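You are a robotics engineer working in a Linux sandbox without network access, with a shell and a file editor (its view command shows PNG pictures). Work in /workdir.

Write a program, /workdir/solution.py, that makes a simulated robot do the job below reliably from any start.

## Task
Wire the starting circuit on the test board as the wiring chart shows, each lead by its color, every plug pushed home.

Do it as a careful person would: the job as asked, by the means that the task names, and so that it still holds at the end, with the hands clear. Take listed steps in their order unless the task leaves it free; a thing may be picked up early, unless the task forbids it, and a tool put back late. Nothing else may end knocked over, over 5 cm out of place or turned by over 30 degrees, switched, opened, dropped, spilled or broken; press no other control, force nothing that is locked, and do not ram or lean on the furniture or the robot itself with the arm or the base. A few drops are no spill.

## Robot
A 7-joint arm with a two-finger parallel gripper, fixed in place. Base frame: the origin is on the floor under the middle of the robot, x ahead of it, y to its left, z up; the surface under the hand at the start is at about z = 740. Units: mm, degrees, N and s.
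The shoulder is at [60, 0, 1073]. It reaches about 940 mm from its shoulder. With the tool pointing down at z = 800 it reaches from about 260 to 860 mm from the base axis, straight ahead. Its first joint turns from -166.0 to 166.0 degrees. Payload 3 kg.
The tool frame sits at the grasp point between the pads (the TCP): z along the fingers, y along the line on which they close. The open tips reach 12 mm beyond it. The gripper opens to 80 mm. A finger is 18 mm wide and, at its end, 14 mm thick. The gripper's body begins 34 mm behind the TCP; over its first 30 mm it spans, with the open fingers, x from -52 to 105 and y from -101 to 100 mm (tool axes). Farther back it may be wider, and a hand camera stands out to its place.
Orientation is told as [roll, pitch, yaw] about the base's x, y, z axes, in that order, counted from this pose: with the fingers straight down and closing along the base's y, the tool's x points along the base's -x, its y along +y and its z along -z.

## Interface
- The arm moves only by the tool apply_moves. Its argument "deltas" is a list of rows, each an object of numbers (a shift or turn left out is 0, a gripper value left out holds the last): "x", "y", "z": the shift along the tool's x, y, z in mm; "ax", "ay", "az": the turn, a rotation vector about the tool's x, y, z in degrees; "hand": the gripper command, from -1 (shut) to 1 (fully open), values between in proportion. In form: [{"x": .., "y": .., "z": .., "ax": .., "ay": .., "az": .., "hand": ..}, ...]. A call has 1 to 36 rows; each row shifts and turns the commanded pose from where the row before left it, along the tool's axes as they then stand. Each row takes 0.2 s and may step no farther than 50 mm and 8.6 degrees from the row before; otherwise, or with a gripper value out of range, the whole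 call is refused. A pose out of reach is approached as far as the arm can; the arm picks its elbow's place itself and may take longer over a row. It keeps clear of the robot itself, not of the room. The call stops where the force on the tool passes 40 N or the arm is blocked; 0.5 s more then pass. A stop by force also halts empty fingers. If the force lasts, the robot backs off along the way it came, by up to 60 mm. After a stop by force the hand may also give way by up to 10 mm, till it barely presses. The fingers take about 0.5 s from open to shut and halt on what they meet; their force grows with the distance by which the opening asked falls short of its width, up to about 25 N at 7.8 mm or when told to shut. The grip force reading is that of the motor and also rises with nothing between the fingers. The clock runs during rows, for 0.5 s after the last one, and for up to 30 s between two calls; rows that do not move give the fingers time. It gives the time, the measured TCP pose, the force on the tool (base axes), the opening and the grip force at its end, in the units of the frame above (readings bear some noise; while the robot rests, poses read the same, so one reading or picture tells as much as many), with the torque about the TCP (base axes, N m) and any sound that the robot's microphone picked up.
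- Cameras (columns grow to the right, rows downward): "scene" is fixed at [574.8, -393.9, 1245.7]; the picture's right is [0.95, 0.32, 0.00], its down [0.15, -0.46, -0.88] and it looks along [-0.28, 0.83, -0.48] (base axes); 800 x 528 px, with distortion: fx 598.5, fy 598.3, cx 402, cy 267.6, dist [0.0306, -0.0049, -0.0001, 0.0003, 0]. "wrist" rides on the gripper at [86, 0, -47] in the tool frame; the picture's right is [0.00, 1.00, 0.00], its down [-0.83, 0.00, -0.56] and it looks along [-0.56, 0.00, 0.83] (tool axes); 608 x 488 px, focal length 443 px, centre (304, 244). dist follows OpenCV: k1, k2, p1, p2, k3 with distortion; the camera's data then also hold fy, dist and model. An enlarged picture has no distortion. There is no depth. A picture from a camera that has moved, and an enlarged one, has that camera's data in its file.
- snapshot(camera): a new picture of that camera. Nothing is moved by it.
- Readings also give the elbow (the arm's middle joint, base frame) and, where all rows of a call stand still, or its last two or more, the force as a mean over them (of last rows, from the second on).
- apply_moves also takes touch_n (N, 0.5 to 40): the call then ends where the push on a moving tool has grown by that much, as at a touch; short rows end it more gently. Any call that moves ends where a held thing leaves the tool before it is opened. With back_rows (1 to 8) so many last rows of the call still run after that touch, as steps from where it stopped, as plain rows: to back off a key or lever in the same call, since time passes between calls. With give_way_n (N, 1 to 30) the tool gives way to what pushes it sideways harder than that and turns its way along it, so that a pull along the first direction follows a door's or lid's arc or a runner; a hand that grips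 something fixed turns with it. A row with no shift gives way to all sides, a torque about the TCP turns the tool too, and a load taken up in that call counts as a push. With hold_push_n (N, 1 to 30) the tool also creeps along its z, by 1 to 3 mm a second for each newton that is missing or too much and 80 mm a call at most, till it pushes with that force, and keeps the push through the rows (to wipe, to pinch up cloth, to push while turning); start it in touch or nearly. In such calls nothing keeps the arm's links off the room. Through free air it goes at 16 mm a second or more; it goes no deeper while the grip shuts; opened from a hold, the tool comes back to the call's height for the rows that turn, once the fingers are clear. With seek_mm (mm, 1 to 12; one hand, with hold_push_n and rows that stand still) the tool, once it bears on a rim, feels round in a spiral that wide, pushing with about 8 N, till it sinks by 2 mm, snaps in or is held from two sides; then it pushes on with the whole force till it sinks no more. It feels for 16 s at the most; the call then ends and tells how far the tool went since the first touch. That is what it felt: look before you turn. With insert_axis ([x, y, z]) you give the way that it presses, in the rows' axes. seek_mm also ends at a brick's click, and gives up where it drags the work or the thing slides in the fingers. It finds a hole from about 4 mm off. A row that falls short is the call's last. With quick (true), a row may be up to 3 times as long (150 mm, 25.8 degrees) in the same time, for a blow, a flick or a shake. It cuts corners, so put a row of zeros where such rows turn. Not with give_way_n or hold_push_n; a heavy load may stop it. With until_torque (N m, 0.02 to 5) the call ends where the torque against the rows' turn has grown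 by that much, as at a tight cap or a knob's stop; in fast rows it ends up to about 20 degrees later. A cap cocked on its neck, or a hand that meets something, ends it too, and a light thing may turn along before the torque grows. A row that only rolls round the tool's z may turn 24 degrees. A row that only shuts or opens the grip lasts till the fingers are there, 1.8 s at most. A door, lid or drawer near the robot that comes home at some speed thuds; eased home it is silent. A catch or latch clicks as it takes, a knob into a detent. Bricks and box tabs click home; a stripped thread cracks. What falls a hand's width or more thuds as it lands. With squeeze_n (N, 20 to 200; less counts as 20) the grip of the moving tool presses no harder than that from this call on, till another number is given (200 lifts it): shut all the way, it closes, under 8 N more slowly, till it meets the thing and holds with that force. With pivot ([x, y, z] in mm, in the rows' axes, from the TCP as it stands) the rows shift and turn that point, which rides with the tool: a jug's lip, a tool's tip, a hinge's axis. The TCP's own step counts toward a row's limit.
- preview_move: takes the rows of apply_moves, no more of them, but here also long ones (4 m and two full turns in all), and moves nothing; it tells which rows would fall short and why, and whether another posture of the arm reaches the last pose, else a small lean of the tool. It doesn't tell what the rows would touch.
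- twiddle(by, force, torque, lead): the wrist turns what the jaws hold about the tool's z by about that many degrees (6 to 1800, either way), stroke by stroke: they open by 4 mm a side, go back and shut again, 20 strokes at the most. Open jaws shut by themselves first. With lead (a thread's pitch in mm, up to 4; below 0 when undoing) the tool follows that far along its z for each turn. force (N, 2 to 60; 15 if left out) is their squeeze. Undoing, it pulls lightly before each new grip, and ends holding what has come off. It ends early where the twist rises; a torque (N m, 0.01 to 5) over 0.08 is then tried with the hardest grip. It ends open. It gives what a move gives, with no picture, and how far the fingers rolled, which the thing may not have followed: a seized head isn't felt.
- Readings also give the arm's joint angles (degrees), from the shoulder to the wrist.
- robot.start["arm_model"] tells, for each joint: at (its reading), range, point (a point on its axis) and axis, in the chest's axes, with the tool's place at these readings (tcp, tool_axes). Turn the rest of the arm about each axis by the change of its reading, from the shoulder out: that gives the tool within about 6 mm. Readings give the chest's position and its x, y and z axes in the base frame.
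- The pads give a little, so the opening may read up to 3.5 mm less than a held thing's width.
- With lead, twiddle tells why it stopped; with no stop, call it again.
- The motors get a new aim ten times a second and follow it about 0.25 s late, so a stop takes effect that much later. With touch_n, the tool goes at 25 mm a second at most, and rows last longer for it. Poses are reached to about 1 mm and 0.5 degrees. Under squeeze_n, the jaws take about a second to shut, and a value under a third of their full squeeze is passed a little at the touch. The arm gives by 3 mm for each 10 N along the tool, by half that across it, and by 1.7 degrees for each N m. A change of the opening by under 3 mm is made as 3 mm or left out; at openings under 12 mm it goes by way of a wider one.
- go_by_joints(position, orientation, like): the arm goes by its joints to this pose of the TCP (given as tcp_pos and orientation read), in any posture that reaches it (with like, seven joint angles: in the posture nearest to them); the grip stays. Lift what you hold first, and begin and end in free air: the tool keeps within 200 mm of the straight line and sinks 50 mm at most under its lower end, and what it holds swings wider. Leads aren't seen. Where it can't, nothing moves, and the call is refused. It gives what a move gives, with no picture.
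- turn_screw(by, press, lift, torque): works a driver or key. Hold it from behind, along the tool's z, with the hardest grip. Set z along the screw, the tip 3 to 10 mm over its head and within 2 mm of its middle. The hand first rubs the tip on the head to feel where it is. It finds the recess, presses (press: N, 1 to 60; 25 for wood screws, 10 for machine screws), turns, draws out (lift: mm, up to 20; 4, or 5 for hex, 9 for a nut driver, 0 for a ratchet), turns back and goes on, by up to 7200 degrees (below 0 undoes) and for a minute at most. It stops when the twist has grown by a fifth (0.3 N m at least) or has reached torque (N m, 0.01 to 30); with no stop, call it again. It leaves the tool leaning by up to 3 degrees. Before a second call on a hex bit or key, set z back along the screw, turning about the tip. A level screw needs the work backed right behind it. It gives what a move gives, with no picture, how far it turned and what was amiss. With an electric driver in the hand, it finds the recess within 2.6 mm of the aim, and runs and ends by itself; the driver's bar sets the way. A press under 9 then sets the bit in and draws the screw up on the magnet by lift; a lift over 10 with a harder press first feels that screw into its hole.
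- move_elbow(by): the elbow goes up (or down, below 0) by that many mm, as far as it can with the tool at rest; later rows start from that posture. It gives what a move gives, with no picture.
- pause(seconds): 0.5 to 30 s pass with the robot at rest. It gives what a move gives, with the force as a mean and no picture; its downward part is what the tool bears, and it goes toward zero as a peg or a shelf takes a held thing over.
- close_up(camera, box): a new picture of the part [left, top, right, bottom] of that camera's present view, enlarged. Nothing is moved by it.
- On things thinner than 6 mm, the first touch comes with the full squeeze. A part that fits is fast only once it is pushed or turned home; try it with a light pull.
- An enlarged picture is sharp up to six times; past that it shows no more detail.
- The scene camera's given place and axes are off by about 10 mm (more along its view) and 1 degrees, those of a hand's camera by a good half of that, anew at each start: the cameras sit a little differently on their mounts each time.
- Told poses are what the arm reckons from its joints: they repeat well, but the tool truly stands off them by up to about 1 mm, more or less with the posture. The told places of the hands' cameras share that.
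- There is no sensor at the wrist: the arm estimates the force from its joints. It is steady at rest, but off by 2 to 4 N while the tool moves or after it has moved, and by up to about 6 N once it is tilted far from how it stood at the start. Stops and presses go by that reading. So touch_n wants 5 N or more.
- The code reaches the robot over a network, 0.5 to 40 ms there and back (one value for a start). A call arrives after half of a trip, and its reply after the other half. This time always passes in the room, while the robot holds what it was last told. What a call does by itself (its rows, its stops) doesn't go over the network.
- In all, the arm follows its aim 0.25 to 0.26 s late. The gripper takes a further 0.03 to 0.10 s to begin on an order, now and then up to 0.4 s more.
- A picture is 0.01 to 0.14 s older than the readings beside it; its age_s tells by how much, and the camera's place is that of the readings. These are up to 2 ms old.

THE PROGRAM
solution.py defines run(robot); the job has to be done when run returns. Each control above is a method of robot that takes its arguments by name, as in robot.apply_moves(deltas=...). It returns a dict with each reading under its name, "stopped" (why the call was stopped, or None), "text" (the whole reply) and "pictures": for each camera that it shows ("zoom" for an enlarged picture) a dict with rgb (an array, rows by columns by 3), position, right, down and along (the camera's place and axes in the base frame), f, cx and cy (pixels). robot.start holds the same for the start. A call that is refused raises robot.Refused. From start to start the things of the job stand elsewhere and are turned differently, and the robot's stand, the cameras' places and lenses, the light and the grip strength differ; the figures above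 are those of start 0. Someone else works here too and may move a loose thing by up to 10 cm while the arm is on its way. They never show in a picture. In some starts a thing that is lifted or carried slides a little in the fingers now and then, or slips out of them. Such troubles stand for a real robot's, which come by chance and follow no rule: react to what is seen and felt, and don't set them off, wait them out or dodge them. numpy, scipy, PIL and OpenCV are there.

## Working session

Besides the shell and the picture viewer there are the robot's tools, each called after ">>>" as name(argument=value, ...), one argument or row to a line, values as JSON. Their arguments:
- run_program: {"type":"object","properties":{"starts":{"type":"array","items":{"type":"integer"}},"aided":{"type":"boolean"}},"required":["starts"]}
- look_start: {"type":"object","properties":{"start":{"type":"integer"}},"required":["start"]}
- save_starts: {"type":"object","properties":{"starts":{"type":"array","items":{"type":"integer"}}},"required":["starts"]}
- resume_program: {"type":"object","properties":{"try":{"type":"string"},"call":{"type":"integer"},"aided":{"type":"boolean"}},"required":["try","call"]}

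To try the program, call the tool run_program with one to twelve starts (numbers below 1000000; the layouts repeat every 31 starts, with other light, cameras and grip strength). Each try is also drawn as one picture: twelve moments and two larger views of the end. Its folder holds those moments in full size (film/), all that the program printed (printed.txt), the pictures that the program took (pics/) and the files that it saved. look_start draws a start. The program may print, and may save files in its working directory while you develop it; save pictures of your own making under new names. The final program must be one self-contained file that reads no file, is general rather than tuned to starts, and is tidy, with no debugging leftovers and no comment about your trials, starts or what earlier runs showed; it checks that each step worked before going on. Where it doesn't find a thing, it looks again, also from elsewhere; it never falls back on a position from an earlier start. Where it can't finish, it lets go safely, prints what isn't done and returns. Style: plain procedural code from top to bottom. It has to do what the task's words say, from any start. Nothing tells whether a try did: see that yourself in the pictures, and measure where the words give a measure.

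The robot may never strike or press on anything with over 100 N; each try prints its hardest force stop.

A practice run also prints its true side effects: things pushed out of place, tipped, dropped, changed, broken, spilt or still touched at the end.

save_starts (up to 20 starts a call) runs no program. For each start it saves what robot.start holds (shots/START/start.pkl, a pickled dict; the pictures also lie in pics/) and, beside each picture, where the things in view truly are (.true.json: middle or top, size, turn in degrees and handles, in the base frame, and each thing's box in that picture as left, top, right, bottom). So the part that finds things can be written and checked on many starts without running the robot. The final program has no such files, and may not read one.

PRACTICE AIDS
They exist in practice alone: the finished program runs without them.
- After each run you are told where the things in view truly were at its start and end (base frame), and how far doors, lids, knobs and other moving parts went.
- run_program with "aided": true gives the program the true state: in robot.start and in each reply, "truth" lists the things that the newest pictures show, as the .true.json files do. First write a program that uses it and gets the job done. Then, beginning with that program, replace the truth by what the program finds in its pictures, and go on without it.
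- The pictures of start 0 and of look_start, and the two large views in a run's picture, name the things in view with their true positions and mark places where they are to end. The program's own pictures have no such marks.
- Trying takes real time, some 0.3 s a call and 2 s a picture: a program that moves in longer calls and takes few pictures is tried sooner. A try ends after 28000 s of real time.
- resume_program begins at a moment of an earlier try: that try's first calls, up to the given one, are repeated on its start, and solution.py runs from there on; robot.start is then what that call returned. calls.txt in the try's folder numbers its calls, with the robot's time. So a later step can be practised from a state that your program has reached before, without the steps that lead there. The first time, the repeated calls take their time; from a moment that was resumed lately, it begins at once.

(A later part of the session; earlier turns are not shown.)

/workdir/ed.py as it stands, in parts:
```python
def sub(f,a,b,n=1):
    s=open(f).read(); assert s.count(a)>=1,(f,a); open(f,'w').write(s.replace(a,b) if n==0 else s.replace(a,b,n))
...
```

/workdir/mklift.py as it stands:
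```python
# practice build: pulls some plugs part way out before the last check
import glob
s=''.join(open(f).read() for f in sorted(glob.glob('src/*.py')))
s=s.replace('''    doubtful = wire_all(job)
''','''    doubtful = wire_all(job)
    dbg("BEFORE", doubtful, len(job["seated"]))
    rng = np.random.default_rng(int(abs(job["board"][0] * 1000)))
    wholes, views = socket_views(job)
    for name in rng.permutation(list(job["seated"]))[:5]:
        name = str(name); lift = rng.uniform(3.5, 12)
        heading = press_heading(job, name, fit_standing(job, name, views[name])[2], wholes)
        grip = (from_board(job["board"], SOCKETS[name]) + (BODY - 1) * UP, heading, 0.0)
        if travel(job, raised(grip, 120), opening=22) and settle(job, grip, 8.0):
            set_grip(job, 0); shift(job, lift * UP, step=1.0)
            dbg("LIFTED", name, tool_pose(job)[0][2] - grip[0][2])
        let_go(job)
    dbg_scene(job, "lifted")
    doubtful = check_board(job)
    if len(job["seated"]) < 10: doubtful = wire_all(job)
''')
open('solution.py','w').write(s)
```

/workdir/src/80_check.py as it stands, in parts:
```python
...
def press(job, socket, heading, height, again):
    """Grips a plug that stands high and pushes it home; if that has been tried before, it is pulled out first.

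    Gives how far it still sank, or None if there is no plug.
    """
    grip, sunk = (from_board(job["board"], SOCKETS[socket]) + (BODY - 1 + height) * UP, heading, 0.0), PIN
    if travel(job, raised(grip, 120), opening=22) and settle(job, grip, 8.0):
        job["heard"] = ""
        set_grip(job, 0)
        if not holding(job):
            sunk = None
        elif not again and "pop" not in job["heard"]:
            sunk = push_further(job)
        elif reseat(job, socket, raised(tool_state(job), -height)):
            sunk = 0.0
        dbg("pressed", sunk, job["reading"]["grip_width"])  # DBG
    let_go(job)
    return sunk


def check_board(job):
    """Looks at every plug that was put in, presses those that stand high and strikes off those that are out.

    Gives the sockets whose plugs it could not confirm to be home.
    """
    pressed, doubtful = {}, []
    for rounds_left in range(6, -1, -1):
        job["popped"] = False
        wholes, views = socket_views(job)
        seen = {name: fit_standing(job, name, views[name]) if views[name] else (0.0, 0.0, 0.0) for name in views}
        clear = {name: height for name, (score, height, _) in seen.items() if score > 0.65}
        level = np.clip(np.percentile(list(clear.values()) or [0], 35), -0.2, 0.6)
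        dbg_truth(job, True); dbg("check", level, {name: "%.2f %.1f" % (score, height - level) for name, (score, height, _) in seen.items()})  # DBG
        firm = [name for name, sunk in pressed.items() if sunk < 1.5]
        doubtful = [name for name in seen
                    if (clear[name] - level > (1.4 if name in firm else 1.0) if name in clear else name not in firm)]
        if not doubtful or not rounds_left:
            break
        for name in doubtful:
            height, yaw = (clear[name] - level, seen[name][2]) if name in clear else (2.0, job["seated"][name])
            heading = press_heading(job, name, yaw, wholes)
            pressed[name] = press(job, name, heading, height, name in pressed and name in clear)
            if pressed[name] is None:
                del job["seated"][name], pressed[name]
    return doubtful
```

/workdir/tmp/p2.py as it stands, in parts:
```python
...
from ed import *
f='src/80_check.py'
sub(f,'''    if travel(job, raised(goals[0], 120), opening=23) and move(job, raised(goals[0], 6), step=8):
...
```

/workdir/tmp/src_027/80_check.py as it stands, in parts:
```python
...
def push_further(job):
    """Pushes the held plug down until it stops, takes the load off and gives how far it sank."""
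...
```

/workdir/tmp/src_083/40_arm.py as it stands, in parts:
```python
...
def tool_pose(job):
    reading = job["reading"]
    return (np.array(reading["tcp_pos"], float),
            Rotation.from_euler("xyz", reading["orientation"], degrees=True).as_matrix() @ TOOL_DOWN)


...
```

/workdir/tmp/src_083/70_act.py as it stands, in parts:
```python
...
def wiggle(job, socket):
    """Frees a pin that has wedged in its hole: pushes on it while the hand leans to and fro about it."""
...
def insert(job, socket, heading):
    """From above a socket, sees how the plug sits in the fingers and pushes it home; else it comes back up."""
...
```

```bash
cd /workdir && grep -h -o "stopped in row [0-9]*: [a-z ]\{25,50\}\|stopped[^:]*: [a-z ]\{25,50\}" runs/0[3-8]*/log.txt | sed 's/row [0-9]*/row/' | sort | uniq -c | sort -rn | head; grep -l "left the\|no longer\|slipped\|leaves" runs/*/log.txt | tr '\n' ' '; cat src/50_plugs.py
```

```text
     81 stopped in row: the force on the tool changed by as much as was as
     30 stopped in row: the force on the tool passed its limit at 
      1 stopped in row: the held thing left the tool
runs/021_start5/log.txt runs/024_start6/log.txt runs/024_start8/log.txt runs/060_start62/log.txt runs/060_start63/log.txt runs/060_start64/log.txt runs/060_start65/log.txt runs/060_start66/log.txt runs/060_start67/log.txt runs/085_start130/log.txt 
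# ---------------------------------------------------------------- seeing the plugs

# The map of the bench is a grid in the board frame; the stations are the places that the camera looks at.
MAP_CELL = 3.0
MAP = level_grid(np.zeros(3), 720, MAP_CELL)[100:-100]
STATIONS = [(-330, -60, 0), (330, -60, 0), (0, -120, 0), (-330, 140, 0), (330, 140, 0), (0, 100, 0),
            (-540, -60, 0), (540, -60, 0)]


def colour_maps(view):
    """For each lead colour and for bare wood, how much each pixel looks like it."""
    logs = log_colours(view)
    tones = np.stack([logs.mean(2), logs[..., 0] - logs[..., 1], logs[..., 1] - logs[..., 2]], -1)
    warmth = tones[..., 1] + tones[..., 2]
    wood = np.median(tones[np.abs(warmth - np.percentile(warmth, 80)) < 0.12], axis=0)
    light, rg, gb = (tones - wood).transpose(2, 0, 1)
    maps = {"red": ramp(rg - gb, 0.25, 0.6), "green": ramp(-rg, 0.28, 0.5),
            "yellow": ramp(gb - rg + 0.4 * np.minimum(light, 0.1), 0.17, 0.42) * ramp(rg, -0.45, -0.25)}
    neutral = ramp(-gb - rg, 0.2, 0.42) * (1 - maps["green"]) * (1 - maps["red"])
    thin = cv2.morphologyEx(logs.max(2), cv2.MORPH_BLACKHAT, np.ones((11, 11)))
    dark = ramp(thin, 0.6, 1.0) * ramp(light, -0.5, -0.8) * (1 - maps["green"]) * (1 - maps["red"])
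    maps["black"] = np.maximum(neutral * ramp(light, 0.05, -0.15), dark)
    maps["white"] = neutral * ramp(light, 0.05, 0.25)
    maps["wood"] = 1 - np.maximum.reduce([neutral, dark, maps["red"], maps["green"], maps["yellow"]])
    return {name: image.astype(np.float32) for name, image in maps.items()}


def plug_pattern():
    """Points (along, across) on and round a plug's outline, and weights that add up to 1 on a plug."""
    along, across = (g.ravel() for g in np.meshgrid(np.arange(-30, 19.1, 1.5), np.arange(-10.5, 10.6, 1.5)))
    half = np.interp(along, [-23, -13.1, -13], [2.2, 4, 6])
    depth = np.minimum(half - np.abs(across), BODY / 2 - along)
    weights = np.clip(depth / 2.5, -1, 1) * (depth > -4.6) * ((along < BODY / 2) | (np.abs(across) > 2.5))
    weights = np.where(weights > 0, weights / weights[weights > 0].sum(), weights / -weights[weights < 0].sum())
    return along[weights != 0], across[weights != 0], weights[weights != 0]


PATTERN = plug_pattern()


def axis_of(plug):
    """A plug is (x, y, z, heading, slope): the middle of its body and the way its pin points."""
    heading, slope = np.radians(plug[..., 3]), np.radians(plug[..., 4])
    return np.stack([np.cos(heading) * np.cos(slope), np.sin(heading) * np.cos(slope), np.sin(slope)], -1)


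def plug_scores(view, image, plugs):
    """How well each of the plugs matches a colour map."""
    along, across, weights = PATTERN
    axes = axis_of(plugs)
    sides = np.cross(axes, plugs[:, :3] - view["eye"])
    sides /= np.linalg.norm(sides, axis=1, keepdims=True)
    points = plugs[:, None, :3] + along[:, None] * axes[:, None] + across[:, None] * sides[:, None]
    return sample(image, project(view, points)) @ weights


def bench_maps(job, view):
    """The colour maps, and under "open" the pixels hidden neither by the board, the chart nor the fingers."""
    shown = np.ones(view["rgb"].shape[:2], np.float32)
    corners = np.array([(x, y, z) for x in (-1, 1) for y in (-1, 1) for z in (-1, 1)])
    solids = [board_solid(job["board"], box) for box in [PLATE] + DARK_BLOCKS + GREY_BLOCKS + FITTINGS]
    clouds = [middle + (corners * (half + 1)) @ axes.T for middle, axes, half in solids + [chart_solid(job["chart"])]]
    position, axes = view["tool"]
    clouds += np.split(finger_points(view["opening"]) @ axes.T + position, 2)
    for cloud in clouds:
        cloud = cloud[(cloud - view["eye"]) @ view["axes"][:, 2] > 20]
        if len(cloud) > 2:
            cv2.fillConvexPoly(shown, cv2.convexHull(np.rint(project(view, cloud)).astype(np.int32)), 0.0)
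    return dict(colour_maps(view), open=shown)


def round_plug(plug, along, across):
    """Level grid of points at the plug's height, by their distances along and across it."""
    along, across = np.meshgrid(along, across)
    return plug[:3] + along[..., None] * toward(plug[3]) + across[..., None] * toward(plug[3] + 90)


def find_plugs(job, view, maps, colour, middle, half):
    """The plugs of a colour, two at most, that lie on the bench within half of middle."""
    grid = level_grid(np.append(middle[:2], job["board"][2] + 6), half, 1.5)
    pixels = project(view, grid)
    solid = cv2.GaussianBlur(sample(maps[colour], pixels), (0, 0), 2.6) * sample(maps["open"], pixels)
    solid *= cv2.blur(sample(maps["wood"], pixels), (25, 25)) > 0.2
    peaks = (solid > 0.62) & (solid == cv2.dilate(solid, np.ones((9, 9))))
    turns = np.array([[*(slide * toward(heading)), heading, 0]
                      for heading in range(0, 360, 12) for slide in (-6, -3, 0, 3, 6)])
    matches, kept = [], []
    for point in grid[peaks][np.argsort(-solid[peaks])[:60]]:
        starts = np.append(point, [0, 0]) + turns
        score, plug = climb_best(lambda plugs: plug_scores(view, maps[colour], plugs), starts, 1, [1.5, 1.5, 0, 5, 0])
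        beside_pin = project(view, round_plug(plug, np.arange(17, 27), [-3.5, 3.5]))
        matches.append((score - 0.6 * sample(maps[colour], beside_pin).mean(), plug))
    for score, plug in sorted(matches, key=lambda match: -match[0]):
        body, flanks = (project(view, round_plug(plug, np.arange(-20, 21, 2), across)) for across in ([0], [-12, 12]))
        if (score > 0.7 and sample(maps["open"], body).mean() > 0.75 and sample(maps["wood"], flanks).mean() > 0.3
                and all(np.linalg.norm(plug[:3] - other[:3]) > 11 for other in kept)):
            kept.append(plug)
            dbg("   plug", colour, score, to_board(job["board"], plug[:3]), wrap(plug[3] - job["board"][3]))  # DBG
    return kept[:2]


def in_the_way(view, maps, colour, plug):
    """The area of cables across the plug and where the finger tips go down beside it; those near by count a little."""
    pixels = project(view, round_plug(plug, np.arange(-22, 30), np.arange(-27, 28)))
    along, across = np.meshgrid(np.arange(-22, 30), np.abs(np.arange(-27, 28)))
    others = [maps[name] for name in COLOURS if name != colour and {name, colour} != {"black", "white"}]
    own, others = (sample(image * maps["open"], pixels) > 0.6 for image in (maps[colour], np.maximum.reduce(others)))
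    cables = own & (across > 10) | others & (across > 6)
    crossing = others & (across < 4) & (np.abs(along) < BODY / 2)
    return (cables & (along > -13) & (along < 7)).sum() + crossing.sum() + 0.04 * cables.sum()


def map_bench(job, view, maps):
    """Enters what a view shows into the map of the bench and into the lists of loose plugs."""
    pixels = project(view, from_board(job["board"], MAP))
    shown = sample(maps["open"], pixels) > 0.99
    for name in job["map"]:
        job["map"][name] = np.where(shown, sample(maps[name], pixels) > 0.5, job["map"][name])
    job["top"] |= job["map"]["wood"]
    middle = view["eye"] + view["axes"][:, 2] * (job["board"][2] - view["eye"][2]) / view["axes"][2, 2]
    found = {colour: find_plugs(job, view, maps, colour, middle, 360) for colour in COLOURS}
    for colour, plugs in found.items():
        unseen = [old for old in job["loose"][colour] if all(np.linalg.norm(old[:3] - new[:3]) > 11 for new in plugs)
                  and sample(maps["open"], project(view, round_plug(old, [-25, 0, 25], [-12, 12]))).min() < 0.5]
        job["loose"][colour] = (plugs + unseen)[:2]
    return found


def survey(job, colour, count):
    """Looks over the bench until it has seen count plugs of the colour; gives each with what is in its way."""
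    hint = np.mean([plug[:3] for plug in job["loose"][colour]] or [job["board"][:3]], axis=0)
    stations = from_board(job["board"], STATIONS)
    seen = []
    for index in np.argsort(np.linalg.norm(stations - hint, axis=1) + 300 * (np.arange(len(stations)) >= 2)):
        view = look_down(job, stations[index], 450)
        if view is None:
            continue
        maps = bench_maps(job, view)
        seen += [(plug, in_the_way(view, maps, colour, plug)) for plug in map_bench(job, view, maps)[colour]
                 if all(np.linalg.norm(plug[:3] - other[:3]) > 11 for other, _ in seen)]
        if len(seen) >= count:
            break
    return seen


def plug_outline():
    """Rows (along, across, outward along, outward across, on the body's side, on its end) round a plug."""
    rows = [(t, 2, 0, 1, 0, 0) for t in np.arange(16, 25, 0.7)]
    rows += [(BODY / 2 + PIN - 2 + 2 * np.cos(a), 2 * np.sin(a), np.cos(a), np.sin(a), 0, 0) for a in (0.2, 0.6, 1.0)]
    rows += [(t, np.interp(t, [-23, -13], [2.75, 4.25]), 0, 1, 0, 0) for t in np.arange(-22.4, -15, 0.6)]
    rows += [(t, 0, 0, 1, 1, 0) for t in np.arange(-9, 10, 1.5)]
    rows += [(BODY / 2, y, 1, 0, 0, 1) for y in (2.8, 3.3, 3.8, 4.3)]
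    return np.vstack([rows, np.array(rows) * [1, -1, 1, -1, -1, 1]]).T


def fit_plug(views, plug):
    """A plug's pose, with its height and slope, from its outline in two close views: (score, plug)."""
    along, across, out_along, out_across, on_side, on_end = plug_outline()
    images = [cv2.GaussianBlur(-np.diff(log_colours(view), axis=2), (0, 0), 0.7) for view in views]

    def scores(plugs):
        axes, total = axis_of(plugs), 0.0
        for view, image in zip(views, images):
            rays = plugs[:, :3] - view["eye"]
            sides = np.cross(axes, rays)
            slant = np.abs((axes * rays).sum(1)) / np.linalg.norm(sides, axis=1)
            sides /= np.linalg.norm(sides, axis=1, keepdims=True)
            half = 1.5 + 4.5 * (np.abs(sides[:, 2]) + np.sqrt(1 - sides[:, 2] ** 2))
            points = (plugs[:, None, :3] + (along + 4.5 * np.outer(slant, on_end))[..., None] * axes[:, None]
                      + (across + np.outer(half, on_side))[..., None] * sides[:, None])
            normals = out_along[:, None] * axes[:, None] + out_across[:, None] * sides[:, None]
            step = edge_steps(view, image, points, normals, 0.6)
            steps = np.where(along > 14, np.maximum(step @ [0.3, 1.0], 0), np.linalg.norm(step, axis=2))
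            total = total + np.sqrt(steps).mean(1)
        return total / len(views)

    sight = (views[-1]["eye"] - plug[:3]) / (views[-1]["eye"][2] - plug[2])
    starts = np.array([[*(plug[:3] + lift * sight + slide * toward(plug[3])), plug[3] + turn, slope]
                       for lift in range(-2, 15, 2) for slide in (-2, -1, 0, 1, 2)
                       for turn in (-2, 0, 2) for slope in range(-30, 21, 5)])
    return climb_best(scores, starts, 3, [0.4, 0.4, 1, 1, 2.5])


def fit_cable(job, views, colour, stretch):
    """A level stretch of cable, given like a plug, from two close views: (score, stretch)."""
    images = [cv2.GaussianBlur(bench_maps(job, view)[colour], (0, 0), 1.5) for view in views]

    def scores(stretches):
        axes = axis_of(stretches)[:, None]
        line = stretches[:, None, :3] + np.arange(-12, 13, 2.0)[:, None] * axes
        return np.min([sum(weight * sample(image, project(view, line + across * np.cross(axes, UP))).mean(1)
                           for across, weight in ((-1, 0.5), (1, 0.5), (-5, -0.5), (5, -0.5)))
                       for view, image in zip(views, images)], axis=0)

    starts = np.array([[*(stretch[:3] + across * toward(stretch[3] + 90) + lift * UP), stretch[3] + turn, 0]
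                       for across in range(-12, 13) for lift in range(-4, 21, 3) for turn in range(-24, 25, 6)])
    return climb_best(scores, starts, 1, [0.5, 0.5, 1.5, 3, 0])
```

```bash
cd /workdir && cat src/60_plan.py; ls runs/085_start131/film
```

```text
# ---------------------------------------------------------------- planning

def loose_solids(job, plug):
    """The loose plugs other than the given one, as solids."""
    return [(other[:3] + toward(other[3]) * 2, spin(other[3]), np.array([25.0, 7.0, 6.0]))
            for plugs in job["loose"].values() for other in plugs if np.linalg.norm(other[:3] - plug[:3]) > 8]


def grasp_of(job, plug, grip=PLUGGING):
    """The pose for taking a plug.  For plugging in, the hand leans over the cable as far as the bench lets it
    and no farther than the plug's slope asks; otherwise the finger tips stay above any cable."""
    turn, tilt = grip
    if grip == PLUGGING:
        tilt += min(plug[4], 0.0)
        position = plug[:3] + attitude(plug[3], tilt) @ attitude(0, LEAN).T @ [-GRIP_BACK, 0, GRIP_RISE]
        return np.append(position[:2], max(position[2], job["board"][2] + 6 + GRIP_RISE)), plug[3], tilt
    tips = toward(abs(tilt)) @ [12, 9, 0]
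    return np.append(plug[:2], tips + max(plug[2] - 2, job["board"][2] + 5)), plug[3] + turn, tilt


def squared(grip):
    """The grip as it is once the closing fingers have turned the plug."""
    return 180 * round(grip[0] / 180), grip[1]


def raised(goal, height):
    return goal[0] + height * UP, *goal[1:]


def look_pose(grasp):
    """Where the camera sees the plug well, a little short of a grasp."""
    position, heading, tilt = grasp
    return position + 65 * UP - (25 + 0.3 * tilt) * toward(heading), heading, tilt


def fits(job, solids, grasp, spare=0.0):
    """Whether the open hand can look at a plug and take it."""
    if distance_to(solids, HAND[::3] @ attitude(*grasp[1:]).T + grasp[0]).min() < 3 + spare:
        return False
    for pose in (grasp, look_pose(grasp)):
        fingers, hand, margin = room_at(job, solids, *pose, 26)
        if fingers < 1.5 + spare or hand < 3 + spare or margin < 5 + spare:
            return False
    return True


def map_at(job, image, points):
    return sample(image.astype(np.float32), (to_board(job["board"], points) - MAP[0, 0])[..., :2] / MAP_CELL)


def distances_within(cells):
    return cv2.distanceTransform(cells.astype(np.uint8), cv2.DIST_L2, 5) * MAP_CELL


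def edge_distances(job):
    """For each cell of the map, how far it lies inside the part of the bench top that has been seen."""
    top = (job["top"] | inside(PLATE, MAP, 40)).astype(np.uint8)
    for step, size in ((cv2.MORPH_CLOSE, 4), (cv2.MORPH_OPEN, 13), (cv2.MORPH_CLOSE, 21)):
        top = cv2.morphologyEx(top, step, np.ones((size, size)), borderValue=0)
    return distances_within(top)


def bare_for(job, colour):
    """The cells of the map that are bare wood once the lead of that colour is lifted."""
    return job["map"]["wood"] | cv2.dilate(job["map"][colour].astype(np.uint8), np.ones((3, 3))).astype(bool)


def free_spots(job, plug):
    """Places with a heading where a plug would lie on bare wood, well inside the bench's edges."""
    own = np.linalg.norm((from_board(job["board"], MAP) - plug[:3] + 12 * toward(plug[3]))[..., :2], axis=2) < 40
    bare, edges = job["map"]["wood"] | own & ~inside(PLATE, MAP, 3), edge_distances(job)
    points = from_board(job["board"], MAP[::5, ::5][(edges[::5, ::5] > 50) & bare[::5, ::5]]) + 6 * UP
    spots = []
    for heading in np.arange(0, 360, 15) + job["board"][3]:
        patch = round_plug(np.array([0, 0, 0, heading]), np.arange(-34, 39, 3), np.arange(-36, 37, 3)).reshape(-1, 3)
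        clear = (map_at(job, bare, points[:, None] + patch) < 0.5).sum(1) <= 2
        spots += [[*point, heading, 0] for point in points[clear]]
    return np.array(spots).reshape(-1, 5)


def usable_grips(job, plug, grips, spare=0.0):
    """Those of the grips for which there is room at a plug and which have not failed there."""
    solids = fixed_solids(job) + loose_solids(job, plug)
    failed = [grip for place, grip in job["missed"] if np.linalg.norm(place - plug[:3]) < 8]
    return [grip for grip in grips if failed.count(grip) < 1 + (grip == PLUGGING) and len(failed) < 5
            and fits(job, solids, grasp_of(job, plug, grip), spare)]


def sprung_back(spots, plug, anchor):
    """Where a plug laid at each spot comes to rest: its cable takes back half of a stretch and most of a turn."""
    away, before = (spots[:, :3] - anchor) * [1, 1, 0], (plug[:3] - anchor) * [1, 1, 0]
    radius = np.linalg.norm(away, axis=1, keepdims=True)
    turn = wrap(bearing(away.T) - bearing(before) + plug[3] - spots[:, 3])
    return np.column_stack([spots[:, :3] - away / radius * np.clip(0.5 * (radius - np.linalg.norm(before)), 0, 35),
                            spots[:, 3] + np.clip(0.8 * turn, -30, 30), spots[:, 4]])


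def plan_shift(job, plug, socket):
    """For the free plug of a lead seated in socket: a grip, and a spot where it could be taken for plugging in."""
    solids, anchor = fixed_solids(job) + loose_solids(job, plug), from_board(job["board"], SOCKETS[socket])
    grips, spots = usable_grips(job, plug, MOVING, -1.0), free_spots(job, plug)
    away, sprung = spots[:, :3] - anchor, sprung_back(spots, plug, anchor)
    bend = np.abs(wrap(spots[:, 3] - bearing(away.T)))
    others = np.maximum.reduce([job["map"][colour] for colour, ends in job["circuit"].items() if socket not in ends])
    cost = np.linalg.norm(spots[:, :3] - plug[:3], axis=1) + 1.2 * np.abs(wrap(spots[:, 3] - plug[3]))
    cost += 1.5 * np.maximum(bend - 45, 0)
    cost += 150 * sum(np.linalg.norm(spots[:, :3] - old, axis=1) < 25 for old in job["tried"])
    cost += 8 * np.maximum(40 - map_at(job, distances_within(~others), sprung[:, :3]), 0)
    order = np.argsort(cost)
    order = order[(np.linalg.norm(away, axis=1) + 0.4 * bend < TETHER + 45)[order]]
    for spare, spare_after in ((10.0, 4.0), (3.0, 0.0), (3.0, None)) if grips else ():
        for spot, rest in zip(spots[order[:1200]], sprung[order[:1200]]):
            if ((spare_after is None or fits(job, solids, grasp_of(job, rest), spare_after))
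                    and fits(job, solids, grasp_of(job, spot), spare)):
                for grip in grips[:4]:
                    grasp, place = grasp_of(job, plug, grip), grasp_of(job, spot, squared(grip))
                    if abs(swing_of(*place) - swing_of(*grasp)) < 200 and fits(job, solids, place):
                        return grip, spot
    return None


def plan_laying(job, colour, grip, near):
    """For a lead that hangs from the hand: where the hand lands its lower end, and the spot for the held end."""
    bare = bare_for(job, colour)
    solids = fixed_solids(job) + loose_solids(job, np.zeros(5))
    spots = free_spots(dict(job, map={"wood": bare}), np.zeros(5))
    back = -axis_of(spots)[:, None]
    lines = spots[:, None, :3] + np.arange(0, 281, 8)[:, None] * back
    room = distances_within(bare | (edge_distances(job) == 0))
    cost = 0.3 * np.linalg.norm(spots[:, :3] - near, axis=1)
    cost += 6 * np.maximum(110 - map_at(job, edge_distances(job), lines).min(1), 0)
    cost += 8 * np.maximum(50 - map_at(job, room, lines), 0).mean(1)
    cost += 1000 * inside(PLATE, to_board(job["board"], lines), 50).any(1)
    cost += 5 * np.maximum(120 - distance_to([chart_solid(job["chart"])], lines[:, -1]), 0)
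    cost += 150 * sum(np.linalg.norm(spots[:, :3] - old, axis=1) < 40 for old in job["tried"])
    for index in np.argsort(cost)[:2000]:
        place = grasp_of(job, spots[index], grip)
        landing = swung(np.append(lines[index, -1, :2], job["board"][2] + HANG), swing_of(*place), 0)
        if (fits(job, solids, grasp_of(job, spots[index]), 12) and fits(job, solids, place, 5)
                and posture(job, *landing)[1] > 5):
            return landing, spots[index]
    return None


def cable_grasps(job, colour):
    """Straight stretches of a lead on bare wood, each with a grip; those a little behind a plug come first."""
    points = from_board(job["board"], MAP[job["map"][colour] & (edge_distances(job) > 15)]) + 6 * UP
    plugs = [plug[:3] for plug in job["loose"][colour]]
    cable, options, looked = cv2.dilate(job["map"][colour].astype(np.uint8), np.ones((3, 3))), [], []
    for heading in np.arange(0, 180, 15) if len(points) else []:
        origin = np.array([0, 0, 0, heading])
        line, flanks = (round_plug(origin, np.arange(-12, 13, 3), across).reshape(-1, 3)
                        for across in ([0], [side * gap for side in (-1, 1) for gap in range(9, 22, 3)]))
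        straight = map_at(job, cable, points[:, None] + line).mean(1)
        clear = map_at(job, job["map"]["wood"], points[:, None] + flanks).mean(1)
        good = (straight > 0.85) & (clear > 0.75)
        for point, value in zip(points[good], (straight + 5 * clear)[good]):
            ahead = min((plug - point for plug in plugs), key=np.linalg.norm, default=70 * toward(heading))
            stretch = np.append(point, [heading + 180 * (ahead @ toward(heading) < 0), 0])
            options.append((value - abs(np.linalg.norm(ahead) - 60) / 40, stretch))
    for _, stretch in sorted(options, key=lambda option: -option[0]):
        if all(np.linalg.norm(stretch[:3] - other[:3]) > 15 for other in looked):
            looked.append(stretch)
            for grip in usable_grips(job, stretch, MOVING, 1.0)[:1]:
                yield stretch, grip


def seat_pose(job, socket, heading, hold, height=0.0):
    """The pose in which a held plug, sitting straight, has its body height above the socket's mouth."""
    root = from_board(job["board"], SOCKETS[socket]) + height * UP
    return root - attitude(heading, LEAN - 90) @ attitude(0, LEAN).T @ hold[:3], heading, LEAN - 90


def heading_values(job, socket, seated):
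    """For each heading with room for the hand at a socket, how ample that room is."""
    solids = fixed_solids(dict(job, seated=seated), without=socket)
    values = {}
    for heading in job["board"][3] + np.arange(-70, 171, 5):
        fingers, hand, margin = room_at(job, solids, *seat_pose(job, socket, heading, NOMINAL_HOLD, 1), 23)
        if min(fingers, hand) > 1 and margin > 4:
            margin = min(margin, posture(job, *seat_pose(job, socket, heading, NOMINAL_HOLD, 70))[1])
            balked = sum(name == socket and abs(heading - old) < 12 for name, old in job["balked"])
            values[heading] = min(hand, 1.5 * (margin - 3), 15) + 0.02 * min(hand, 2 * margin) - 2 * balked
    return values


def lane_spot(job, socket, lane, distance):
    """A plug on the bench that points away from a socket, in the direction lane."""
    return np.append(from_board(job["board"], [*SOCKETS[socket][:2], 6]) + distance * toward(lane), [lane, 0])


def landing_pose(job, hover, lane):
    """Where the hand is when the hanging plug is over the far end of its lane."""
    above = np.append(hover[0][:2], job["board"][2] + HANG)
    return headed_like(hover, above + (LANE + 45) * toward(lane) + 60 * toward(hover[1]), 0.0)


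def lane_values(job, colour, socket):
    """For each direction from a socket, how well the lead's free plug would lie there."""
    bare, edges, values = bare_for(job, colour), edge_distances(job), {}
    later = dict(job, seated=[*job["seated"], socket], loose={**job["loose"], colour: []})
    solids = fixed_solids(later) + loose_solids(later, np.zeros(5))
    standing = from_board(job["board"], np.reshape([SOCKETS[name] for name in job["seated"]], (-1, 3)))
    for lane in job["board"][3] + np.arange(-180, 180, 5):
        strip = round_plug(lane_spot(job, socket, lane, LANE), np.arange(-60, 91, 3), np.arange(-45, 46, 3))
        edge = map_at(job, edges, strip[15]).min()
        if (edge < 30 or inside(PLATE, to_board(job["board"], strip), 5).any()
                or distance_to([chart_solid(job["chart"])], strip[15]).min() < 110):
            continue
        grasps = [grasp_of(job, lane_spot(job, socket, lane, LANE + off)) for off in (-30, 0, 20)]
        _, hand, margin = np.mean([np.clip(room_at(job, solids, *grasp, 27), -5, 20) for grasp in grasps], axis=0)
        clutter = (map_at(job, bare, strip) < 0.5).sum()
        along, across, _ = ((standing - lane_spot(job, socket, lane, 0)[:3]) @ spin(lane)).T
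        failed = sum(name == socket and abs(wrap(lane - old)) < 25 for name, old in job["failed"])
        values[lane] = (0.4 * hand + 0.25 * margin + 0.15 * min(edge, 70) - 5 * min(clutter, 8) / 8 - 0.06 * clutter
                        - 4 * (ramp(np.abs(across), 45, 15) * (along > 0)).sum() - 10 * failed)
    return values


def plan_lead(job, colour):
    """The socket to fill first, the hand's heading there and the lane for the free plug, or None."""
    options = []
    for first, second in (job["circuit"][colour], job["circuit"][colour][::-1]):
        later = max(heading_values(job, second, [*job["seated"], first]).values(), default=-99)
        lanes = lane_values(job, colour, first)
        for heading, room in heading_values(job, first, job["seated"]).items():
            worth = min(room, 13) + 0.2 * room + min(later, 12)
            options += [(worth + value + 0.12 * min(abs(wrap(heading - lane)), 90), first, heading, lane)
                        for lane, value in lanes.items()]
    for _, socket, heading, lane in sorted(options, reverse=True):
        if posture(job, *landing_pose(job, seat_pose(job, socket, heading, NOMINAL_HOLD), lane))[1] > 5:
            return socket, heading, lane
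    return None
00_0s.png
01_44s.png
02_128s.png
03_219s.png
04_343s.png
05_688s.png
06_857s.png
07_1189s.png
08_1465s.png
09_1808s.png
10_2491s.png
11_2732s.png
```

```bash
cd /workdir && python - <<'E'
import sys; sys.path.insert(0,'.')
from ed import *
f='src/80_check.py'
sub(f,'''            sunk = push_further(job)
        elif reseat''','''            sunk = push_further(job)
            if height - sunk > 3:
                wiggle(job, socket)
                push_further(job)
                sunk = grip[0][2] - tool_pose(job)[0][2]
        elif reseat''')
sub(f,"(1.4 if name in firm else 1.0)","(1.3 if name in firm else 0.9)")
E
sed -i 's/rng.uniform(3.5, 12)/rng.uniform(6.5, 8.3)/; s/\[:5\]/[:4]/' mklift.py && python mklift.py
```

```text
(no output)
```

>>> run_program(
  starts=[131,149,125,128],
)

```text
start 131: the program ran to its end; ended at 1413 s after 1052 calls; force stops 1, the hardest at 58 N; side effects: none; picture: runs/087_start131/film.png
truly, at the start (base frame, mm): red jumper lead middle [396.0, 105.0, 743.0]; red bullet plug middle [279.0, 155.0, 746.0], turned -103.0 degrees; red bullet plug middle [269.0, 112.0, 746.0], turned -103.0 degrees; white jumper lead middle [551.0, -440.0, 743.0]; white bullet plug middle [425.0, -437.0, 746.0], turned -82.0 degrees; white bullet plug middle [430.0, -480.0, 746.0], turned -78.0 degrees; yellow jumper lead middle [551.0, 87.0, 743.0]; yellow bullet plug middle [440.0, 147.0, 746.0], turned -113.0 degrees; yellow bullet plug middle [423.0, 106.0, 746.0], turned -113.0 degrees; green jumper lead middle [463.0, 298.0, 743.0]; green bullet plug middle [341.0, 334.0, 746.0], turned -96.0 degrees; green bullet plug middle [336.0, 291.0, 746.0], turned -96.0 degrees; black jumper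 lead middle [585.0, -374.0, 743.0]; black bullet plug middle [457.0, -346.0, 746.0], turned -96.0 degrees; black bullet plug middle [464.0, -378.0, 746.0], turned -101.0 degrees; wiring chart middle [723.0, -77.0, 873.0], turned -100.0 degrees
truly, at the end (base frame, mm): red jumper lead middle [413.0, -46.0, 842.0]; red bullet plug middle [506.0, 6.0, 813.0], turned -94.0 degrees; red bullet plug middle [416.0, 23.0, 791.0], turned 112.0 degrees; white jumper lead middle [382.0, -108.0, 807.0]; white bullet plug middle [416.0, -201.0, 790.0], turned 34.0 degrees; white bullet plug middle [416.0, -19.0, 791.0], turned -46.0 degrees; yellow jumper lead middle [369.0, -153.0, 808.0]; yellow bullet plug middle [416.0, -243.0, 791.0], turned 50.0 degrees; yellow bullet plug middle [416.0, -89.0, 791.0], turned -95.0 degrees; green jumper lead middle [411.0, -188.0, 808.0]; green bullet plug middle [506.0, -164.0, 798.0], turned -63.0 degrees; green bullet plug middle [416.0, -131.0, 791.0], turned 100.0 degrees; black jumper lead middle [502.0, -144.0, 827.0]; black bullet plug middle [506.0, -36.0, 813.0], turned -75.0 degrees; black bullet plug middle [506.0, -206.0, 797.0], turned -145.0 degrees; wiring chart middle [723.0, -77.0, 873.0], turned -100.0 degrees
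All five leads are wired and every plug is home.

start 149: the program ran to its end; ended at 1409 s after 1072 calls; force stops 0; side effects: none; picture: runs/087_start149/film.png
truly, at the start (base frame, mm): red jumper lead middle [207.0, 564.0, 743.0]; red bullet plug middle [106.0, 485.0, 746.0], turned -42.0 degrees; red bullet plug middle [139.0, 455.0, 746.0], turned -42.0 degrees; white jumper lead middle [521.0, 98.0, 743.0]; white bullet plug middle [398.0, 56.0, 746.0], turned -49.0 degrees; white bullet plug middle [426.0, 23.0, 746.0], turned -49.0 degrees; yellow jumper lead middle [222.0, 413.0, 743.0]; yellow bullet plug middle [130.0, 335.0, 746.0], turned -53.0 degrees; yellow bullet plug middle [157.0, 300.0, 746.0], turned -53.0 degrees; green jumper lead middle [83.0, 496.0, 743.0]; green bullet plug middle [73.0, 419.0, 746.0], turned -54.0 degrees; green bullet plug middle [99.0, 383.0, 746.0], turned -54.0 degrees; black jumper lead middle [645.0, 216.0, 743.0]; black bullet plug middle [574.0, 153.0, 746.0], turned -26.0 degrees; black bullet plug middle [614.0, 133.0, 746.0], turned -26.0 degrees
truly, at the end (base frame, mm): red jumper lead middle [275.0, 409.0, 912.0]; red bullet plug middle [353.0, 433.0, 813.0], turned -45.0 degrees; red bullet plug middle [278.0, 381.0, 791.0], turned 65.0 degrees; white jumper lead middle [342.0, 249.0, 790.0]; white bullet plug middle [436.0, 222.0, 791.0], turned -23.0 degrees; white bullet plug middle [308.0, 351.0, 791.0], turned -91.0 degrees; yellow jumper lead middle [370.0, 232.0, 796.0]; yellow bullet plug middle [466.0, 193.0, 791.0], turned -25.0 degrees; yellow bullet plug middle [357.0, 302.0, 791.0], turned -140.0 degrees; green jumper lead middle [423.0, 228.0, 804.0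]; green bullet plug middle [387.0, 272.0, 791.0], turned 146.0 degrees; green bullet plug middle [474.0, 313.0, 797.0], turned 100.0 degrees; black jumper lead middle [451.0, 312.0, 838.0]; black bullet plug middle [383.0, 403.0, 813.0], turned 63.0 degrees; black bullet plug middle [503.0, 283.0, 797.0], turned 155.0 degrees; wiring chart middle [664.0, 456.0, 873.0], turned -60.0 degrees
All five leads are wired and every plug is home.

start 125: the program ran to its end; ended at 1549 s after 1186 calls; force stops 0; side effects: none; picture: runs/087_start125/film.png
truly, at the start (base frame, mm): red jumper lead middle [425.0, -129.0, 743.0]; red bullet plug middle [351.0, -25.0, 746.0], turned -135.0 degrees; red bullet plug middle [320.0, -56.0, 746.0], turned -135.0 degrees; white jumper lead middle [159.0, -682.0, 743.0]; white bullet plug middle [110.0, -564.0, 746.0], turned -147.0 degrees; white bullet plug middle [73.0, -588.0, 746.0], turned -147.0 degrees; yellow jumper lead middle [389.0, -221.0, 787.0]; yellow bullet plug middle [332.0, -123.0, 746.0], turned -139.0 degrees; yellow bullet plug middle [299.0, -152.0, 746.0], turned -139.0 degrees; green jumper lead middle [789.0, -41.0, 743.0]; green bullet plug middle [667.0, -4.0, 746.0], turned -97.0 degrees; green bullet plug middle [662.0, -48.0, 746.0], turned -97.0 degrees; black jumper lead middle [82.0, -471.0, 743.0]; black bullet plug middle [68.0, -344.0, 746.0], turned -164.0 degrees; black bullet plug middle [26.0, -357.0, 746.0], turned -164.0 degrees
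truly, at the end (base frame, mm): red jumper lead middle [331.0, -258.0, 859.0]; red bullet plug middle [433.0, -283.0, 813.0], turned -136.0 degrees; red bullet plug middle [381.0, -207.0, 791.0], turned 65.0 degrees; white jumper lead middle [285.0, -269.0, 802.0]; white bullet plug middle [351.0, -237.0, 791.0], turned -110.0 degrees; white bullet plug middle [223.0, -366.0, 791.0], turned 75.0 degrees; yellow jumper lead middle [206.0, -275.0, 848.0]; yellow bullet plug middle [302.0, -286.0, 791.0], turned -140.0 degrees; yellow bullet plug middle [193.0, -395.0, 791.0], turned 159.0 degrees; green jumper lead middle [256.0, -307.0, 805.0]; green bullet plug middle [272.0, -316.0, 791.0], turned -34.0 degrees; green bullet plug middle [313.0, -403.0, 797.0], turned -131.0 degrees; black jumper lead middle [297.0, -333.0, 833.0]; black bullet plug middle [403.0, -313.0, 813.0], turned -30.0 degrees; black bullet plug middle [283.0, -433.0, 797.0], turned 58.0 degrees; wiring chart middle [516.0, -563.0, 873.0], turned -151.0 degrees
All five leads are wired and every plug is home.

start 128: the program ran to its end; ended at 2033 s after 1637 calls; force stops 0; side effects: none; picture: runs/087_start128/film.png
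truly, at the start (base frame, mm): red jumper lead middle [271.0, 618.0, 743.0]; red bullet plug middle [204.0, 509.0, 746.0], turned -21.0 degrees; red bullet plug middle [246.0, 494.0, 746.0], turned -24.0 degrees; white jumper lead middle [802.0, 85.0, 743.0]; white bullet plug middle [682.0, 41.0, 746.0], turned -60.0 degrees; white bullet plug middle [705.0, 3.0, 746.0], turned -60.0 degrees; yellow jumper lead middle [243.0, 491.0, 743.0]; yellow bullet plug middle [170.0, 387.0, 746.0], turned -25.0 degrees; yellow bullet plug middle [210.0, 368.0, 746.0], turned -25.0 degrees; green jumper lead middle [90.0, 573.0, 743.0]; green bullet plug middle [17.0, 469.0, 746.0], turned -25.0 degrees; green bullet plug middle [57.0, 450.0, 746.0], turned -25.0 degrees; black jumper lead middle [715.0, 205.0, 743.0]; black bullet plug middle [600.0, 150.0, 746.0], turned -54.0 degrees; black bullet plug middle [626.0, 114.0, 746.0], turned -54.0 degrees; wiring chart middle [620.0, 525.0, 873.0], turned -54.0 degrees
truly, at the end (base frame, mm): red jumper lead middle [369.0, 313.0, 825.0]; red bullet plug middle [389.0, 397.0, 813.0], turned 45.0 degrees; red bullet plug middle [313.0, 346.0, 790.0], turned -12.0 degrees; white jumper lead middle [362.0, 217.0, 810.0]; white bullet plug middle [343.0, 316.0, 791.0], turned 0.0 degrees; white bullet plug middle [472.0, 187.0, 791.0], turned -24.0 degrees; yellow jumper lead middle [430.0, 245.0, 809.0]; yellow bullet plug middle [501.0, 158.0, 791.0], turned -11.0 degrees; yellow bullet plug middle [392.0, 267.0, 791.0], turned -141.0 degrees; green jumper lead middle [416.0, 276.0, 825.0]; green bullet plug middle [509.0, 277.0, 797.0], turned 59.0 degrees; green bullet plug middle [422.0, 237.0, 791.0], turned -41.0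 degrees; black jumper lead middle [444.0, 278.0, 818.0]; black bullet plug middle [419.0, 368.0, 813.0], turned 65.0 degrees; black bullet plug middle [539.0, 247.0, 797.0], turned 89.0 degrees; wiring chart middle [620.0, 525.0, 873.0], turned -54.0 degrees
All five leads are wired and every plug is home.
```

```bash
cd /workdir && for s in 131 149 125 128; do echo "=== $s"; sed -n '/^BEFORE/,$p' runs/087_start$s/log.txt | grep -E "^BEFORE|LIFTED|^check |pressed|rake|limit at|== wire|stuck|unplug|^further|^regrip" | sed -E "s/'([A-Z])[A-Z]+ /'\1/g; s/'//g; s/^rake.*/rake/; s/^ +mv t=([0-9]+).*limit at ([0-9]+).*/STOP \2@\1/; s/: 0\.[789][0-9] -?0\.[0-5]//g; s/  +/ /g" | cut -c1-190 | awk '{printf "%s%s", $0, (/^check/ ? "\n" : "; ")}'; done; grep -n "limit at" runs/087_start131/log.txt | cut -c1-200; grep -B12 -A6 "limit at" runs/087_start131/log.txt | cut -c1-170; grep "standing SOLENOID COIL" runs/087_start131/log.txt
```

```text
=== 131
BEFORE [] 10; LIFTED KEY B 6.44; STOP 58@1181; LIFTED SOLENOID COIL 14.14; LIFTED BRAKE IN 3.04; LIFTED KEY S 6.44; check 0.6 {BIN: 0.77 4.0, KS: 0.76 6.6, BOUT, SCOIL: 0.83 0.8, BOUT, BIN, KB: 0.83 6.5, B+, SGND, B-}
further 3.8 ; pressed 3.8 11.4; further 6.7 ; pressed 6.7 11.4; further 6.8 ; pressed 6.8 11.4; check 0.42 {BIN, KS, BOUT, SCOIL: 0.83 0.9, BOUT, BIN, KB, B+, SGND, B-}
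=== 149
BEFORE [] 10; LIFTED BRAKE IN 2.34; LIFTED KEY S 6.24; LIFTED BLADE OUT 6.64; LIFTED SOLENOID GND 7.04; check 0.52 {BIN, KS: 0.76 6.6, SCOIL, BOUT: 0.87 6.7, BOUT, BIN, KB, B+, SGND: 0.83 6.9, B-}
further 2.0 ; regrip 4.0; further 0.5 ; pressed 6.85 11.3; further 6.9 ; pressed 6.9 11.3; further 1.6 ; regrip 1.6; further 3.8 ; pressed 6.45 11.3; check 0.22 {BIN, KS, SCOIL, BOUT, BOUT, BIN, KB, B+, SGND, B-}
=== 125
BEFORE [] 10; LIFTED BRAKE OUT 3.12; LIFTED BATTERY + 8.02; LIFTED KEY B 6.12; check 0.08 {KS, BIN, SCOIL, BOUT, BOUT: 0.85 3.3, BIN, KB: 0.80 6.0, B+: 0.87 7.6, SGND, B-}
further 3.3 ; pressed 3.3 11.3; further 6.2 ; pressed 6.2 11.3; further 1.7 ; regrip 1.6; further 0.1 ; pressed 2.78 11.3; check 0.14 {KS, BIN, SCOIL, BOUT, BOUT, BIN, KB, B+: 0.87 4.9, SGND, B-}
rake; rake; further 0.7 snap ; pressed 0.0 11.3; check -0.03 {KS, BIN, SCOIL, BOUT, BOUT, BIN, KB, B+, SGND, B-}
=== 128
BEFORE [] 10; LIFTED BRAKE OUT 7.92; LIFTED KEY B 6.42; LIFTED SOLENOID GND 7.22; LIFTED BLADE OUT 7.22; check 0.32 {BIN, KS, BOUT: 0.80 7.2, SCOIL, BOUT: 0.84 7.5, BIN, KB: 0.81 6.5, B+, SGND: 0.76 6.8, B-}
further 3.9 ; regrip 3.7; further 0.1 ; pressed 7.54 11.5; further 6.5 ; pressed 6.5 11.5; further 6.9 ; pressed 6.9 11.5; check 0.14 {BIN, KS, BOUT: 0.81 6.1, SCOIL, BOUT, BIN: 0.83 0.6, KB, B+, SGND, B-}
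rake; rake; pressed 14.0 11.2; check 0.11 {BIN, KS, BOUT: 0.00 -1.2, SCOIL, BOUT, BIN, KB, B+, SGND, B-}
further 1.5 ; pressed 1.5 11.0; check 0.09 {BIN, KS, BOUT: 0.58 -1.8, SCOIL, BOUT, BIN, KB, B+, SGND, B-}
pressed None 2.8; check -0.07 {BIN, KS: 0.76 0.8, SCOIL, BOUT, BIN, KB: 0.82 0.6, B+, SGND, B-}
== wire green [BOUT] [] t 1709.9; unplug SOLENOID COIL; further 0.2 snap ; == wire green [BOUT] [0] t 1780.8; regrip 1.8; further 0.9 ; == wire green [BOUT] [24] t 1884.9; == wire green [BOUT] [3] t 1908.4; further 0.5 snap ; check 0.08 {BIN, KS, BOUT, BIN, KB, B+, SGND, B-, SCOIL, BOUT}
1092:   mv t=1181.5 n=1 [57.1, 47.5, 83.9] sw -43 tilt -0 F [-0.7, -3.3, 5.5] w 11.4 [-31, 16, 9, 142, -6, 22, 45]  stopped in row 1: the force on the tool passed its limit at 58 N (the readings are f
   mv t=1153.1 n=1 [-133.6, -44.7, 76.0] sw 198 tilt -0 F [0.2, -1.1, 0.9] w 23.4 [16, 5, -11, 163, 5, 12, -201]  
   mv t=1161.7 n=18 [-134.2, -45.7, 274.8] sw 198 tilt 0 F [0.5, -2.6, 0.1] w 23.4 [15, -31, -11, 157, -7, 53, -191]  
   standing SOLENOID COIL 0.81 [0.04, 0.22, 0.58, 29.62, -0.2, -0.1] False
cable side 130 [0.41] 103
from above SOLENOID COIL cable -139.91 -150.28
   mv t=1164.8 n=1 [-134.1, -45.7, 274.6] sw 198 tilt 0 F [0.4, -2.6, 0.0] w 23.4 [15, -31, -11, 157, -7, 53, -191]  
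   mv t=1172.5 n=36 [31.1, 33.8, 249.1] sw -13 tilt 0 F [-1.8, -1.4, 2.2] w 23.4 [-27, -9, 9, 142, 2, 47, 10]  
   mv t=1174.0 n=5 [54.5, 44.8, 245.1] sw -42 tilt 0 F [-1.2, -0.8, 2.4] w 23.4 [-30, -6, 9, 139, 2, 47, 39]  
   mv t=1174.9 n=2 [53.8, 46.1, 195.1] sw -43 tilt 0 F [0.1, -1.8, 1.9] w 23.4 [-29, 0, 9, 141, 0, 39, 41]  
   mv t=1179.1 n=16 [55.0, 44.8, 77.6] sw -42 tilt -0 F [0.0, -0.4, 8.7] w 20.7 [-30, 17, 9, 142, -7, 21, 45]  
   mv t=1179.8 n=1 [54.3, 44.7, 73.7] sw -42 tilt -0 F [-1.4, -1.8, 4.7] w 20.4 [-30, 18, 9, 142, -8, 21, 46]  
   mv t=1180.5 n=1 [54.0, 44.7, 73.6] sw -43 tilt -0 F [-1.3, -2.3, 4.6] w 20.4 [-30, 18, 9, 142, -7, 21, 45]  
   mv t=1181.5 n=1 [57.1, 47.5, 83.9] sw -43 tilt -0 F [-0.7, -3.3, 5.5] w 11.4 [-31, 16, 9, 142, -6, 22, 45]  stopped in row 1: the force on the tool passed its limit at
   mv t=1182.2 n=1 [57.1, 47.5, 83.9] sw -43 tilt -0 F [-0.5, -3.2, 5.4] w 11.4 [-31, 16, 9, 142, -6, 22, 45]  
   mv t=1184.3 n=8 [56.8, 47.2, 88.6] sw -43 tilt -0 F [1.6, -2.1, -4.6] w 11.1 [-31, 16, 9, 142, -6, 22, 45]  
LIFTED SOLENOID COIL 14.14
   mv t=1185.6 n=1 [57.0, 47.4, 88.6] sw -43 tilt -0 F [-0.2, -1.3, 1.2] w 23.1 [-31, 16, 9, 142, -6, 23, 45]  
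   mv t=1193.6 n=17 [56.6, 45.6, 277.2] sw -43 tilt -0 F [-0.9, -2.9, -0.8] w 23.1 [-30, -8, 10, 137, 2, 51, 39]  
   standing BRAKE IN 0.76 [0.22, -0.08, 0.54, 36.0, -0.05, 0.45] False
   standing SOLENOID COIL 0.84 [-0.04, 0.09, 0.48, 29.44, 0.05, 0.02] False
   standing SOLENOID COIL 0.81 [0.04, 0.22, 0.58, 29.62, -0.2, -0.1] False
   standing SOLENOID COIL 0.83 [0.0, 0.04, 1.35, 27.75, -0.1, -0.15] False
   standing SOLENOID COIL 0.83 [-0.19, 0.0, 1.31, 27.38, 0.05, -0.1] False
```

```bash
cd /workdir && python final.py && cp solution.py tmp/solution_088.py && cp -r src tmp/src_088
```

```text
unused top: []
undefined in move {'opening', 'step'}
1770 lines; 0 over 120
```

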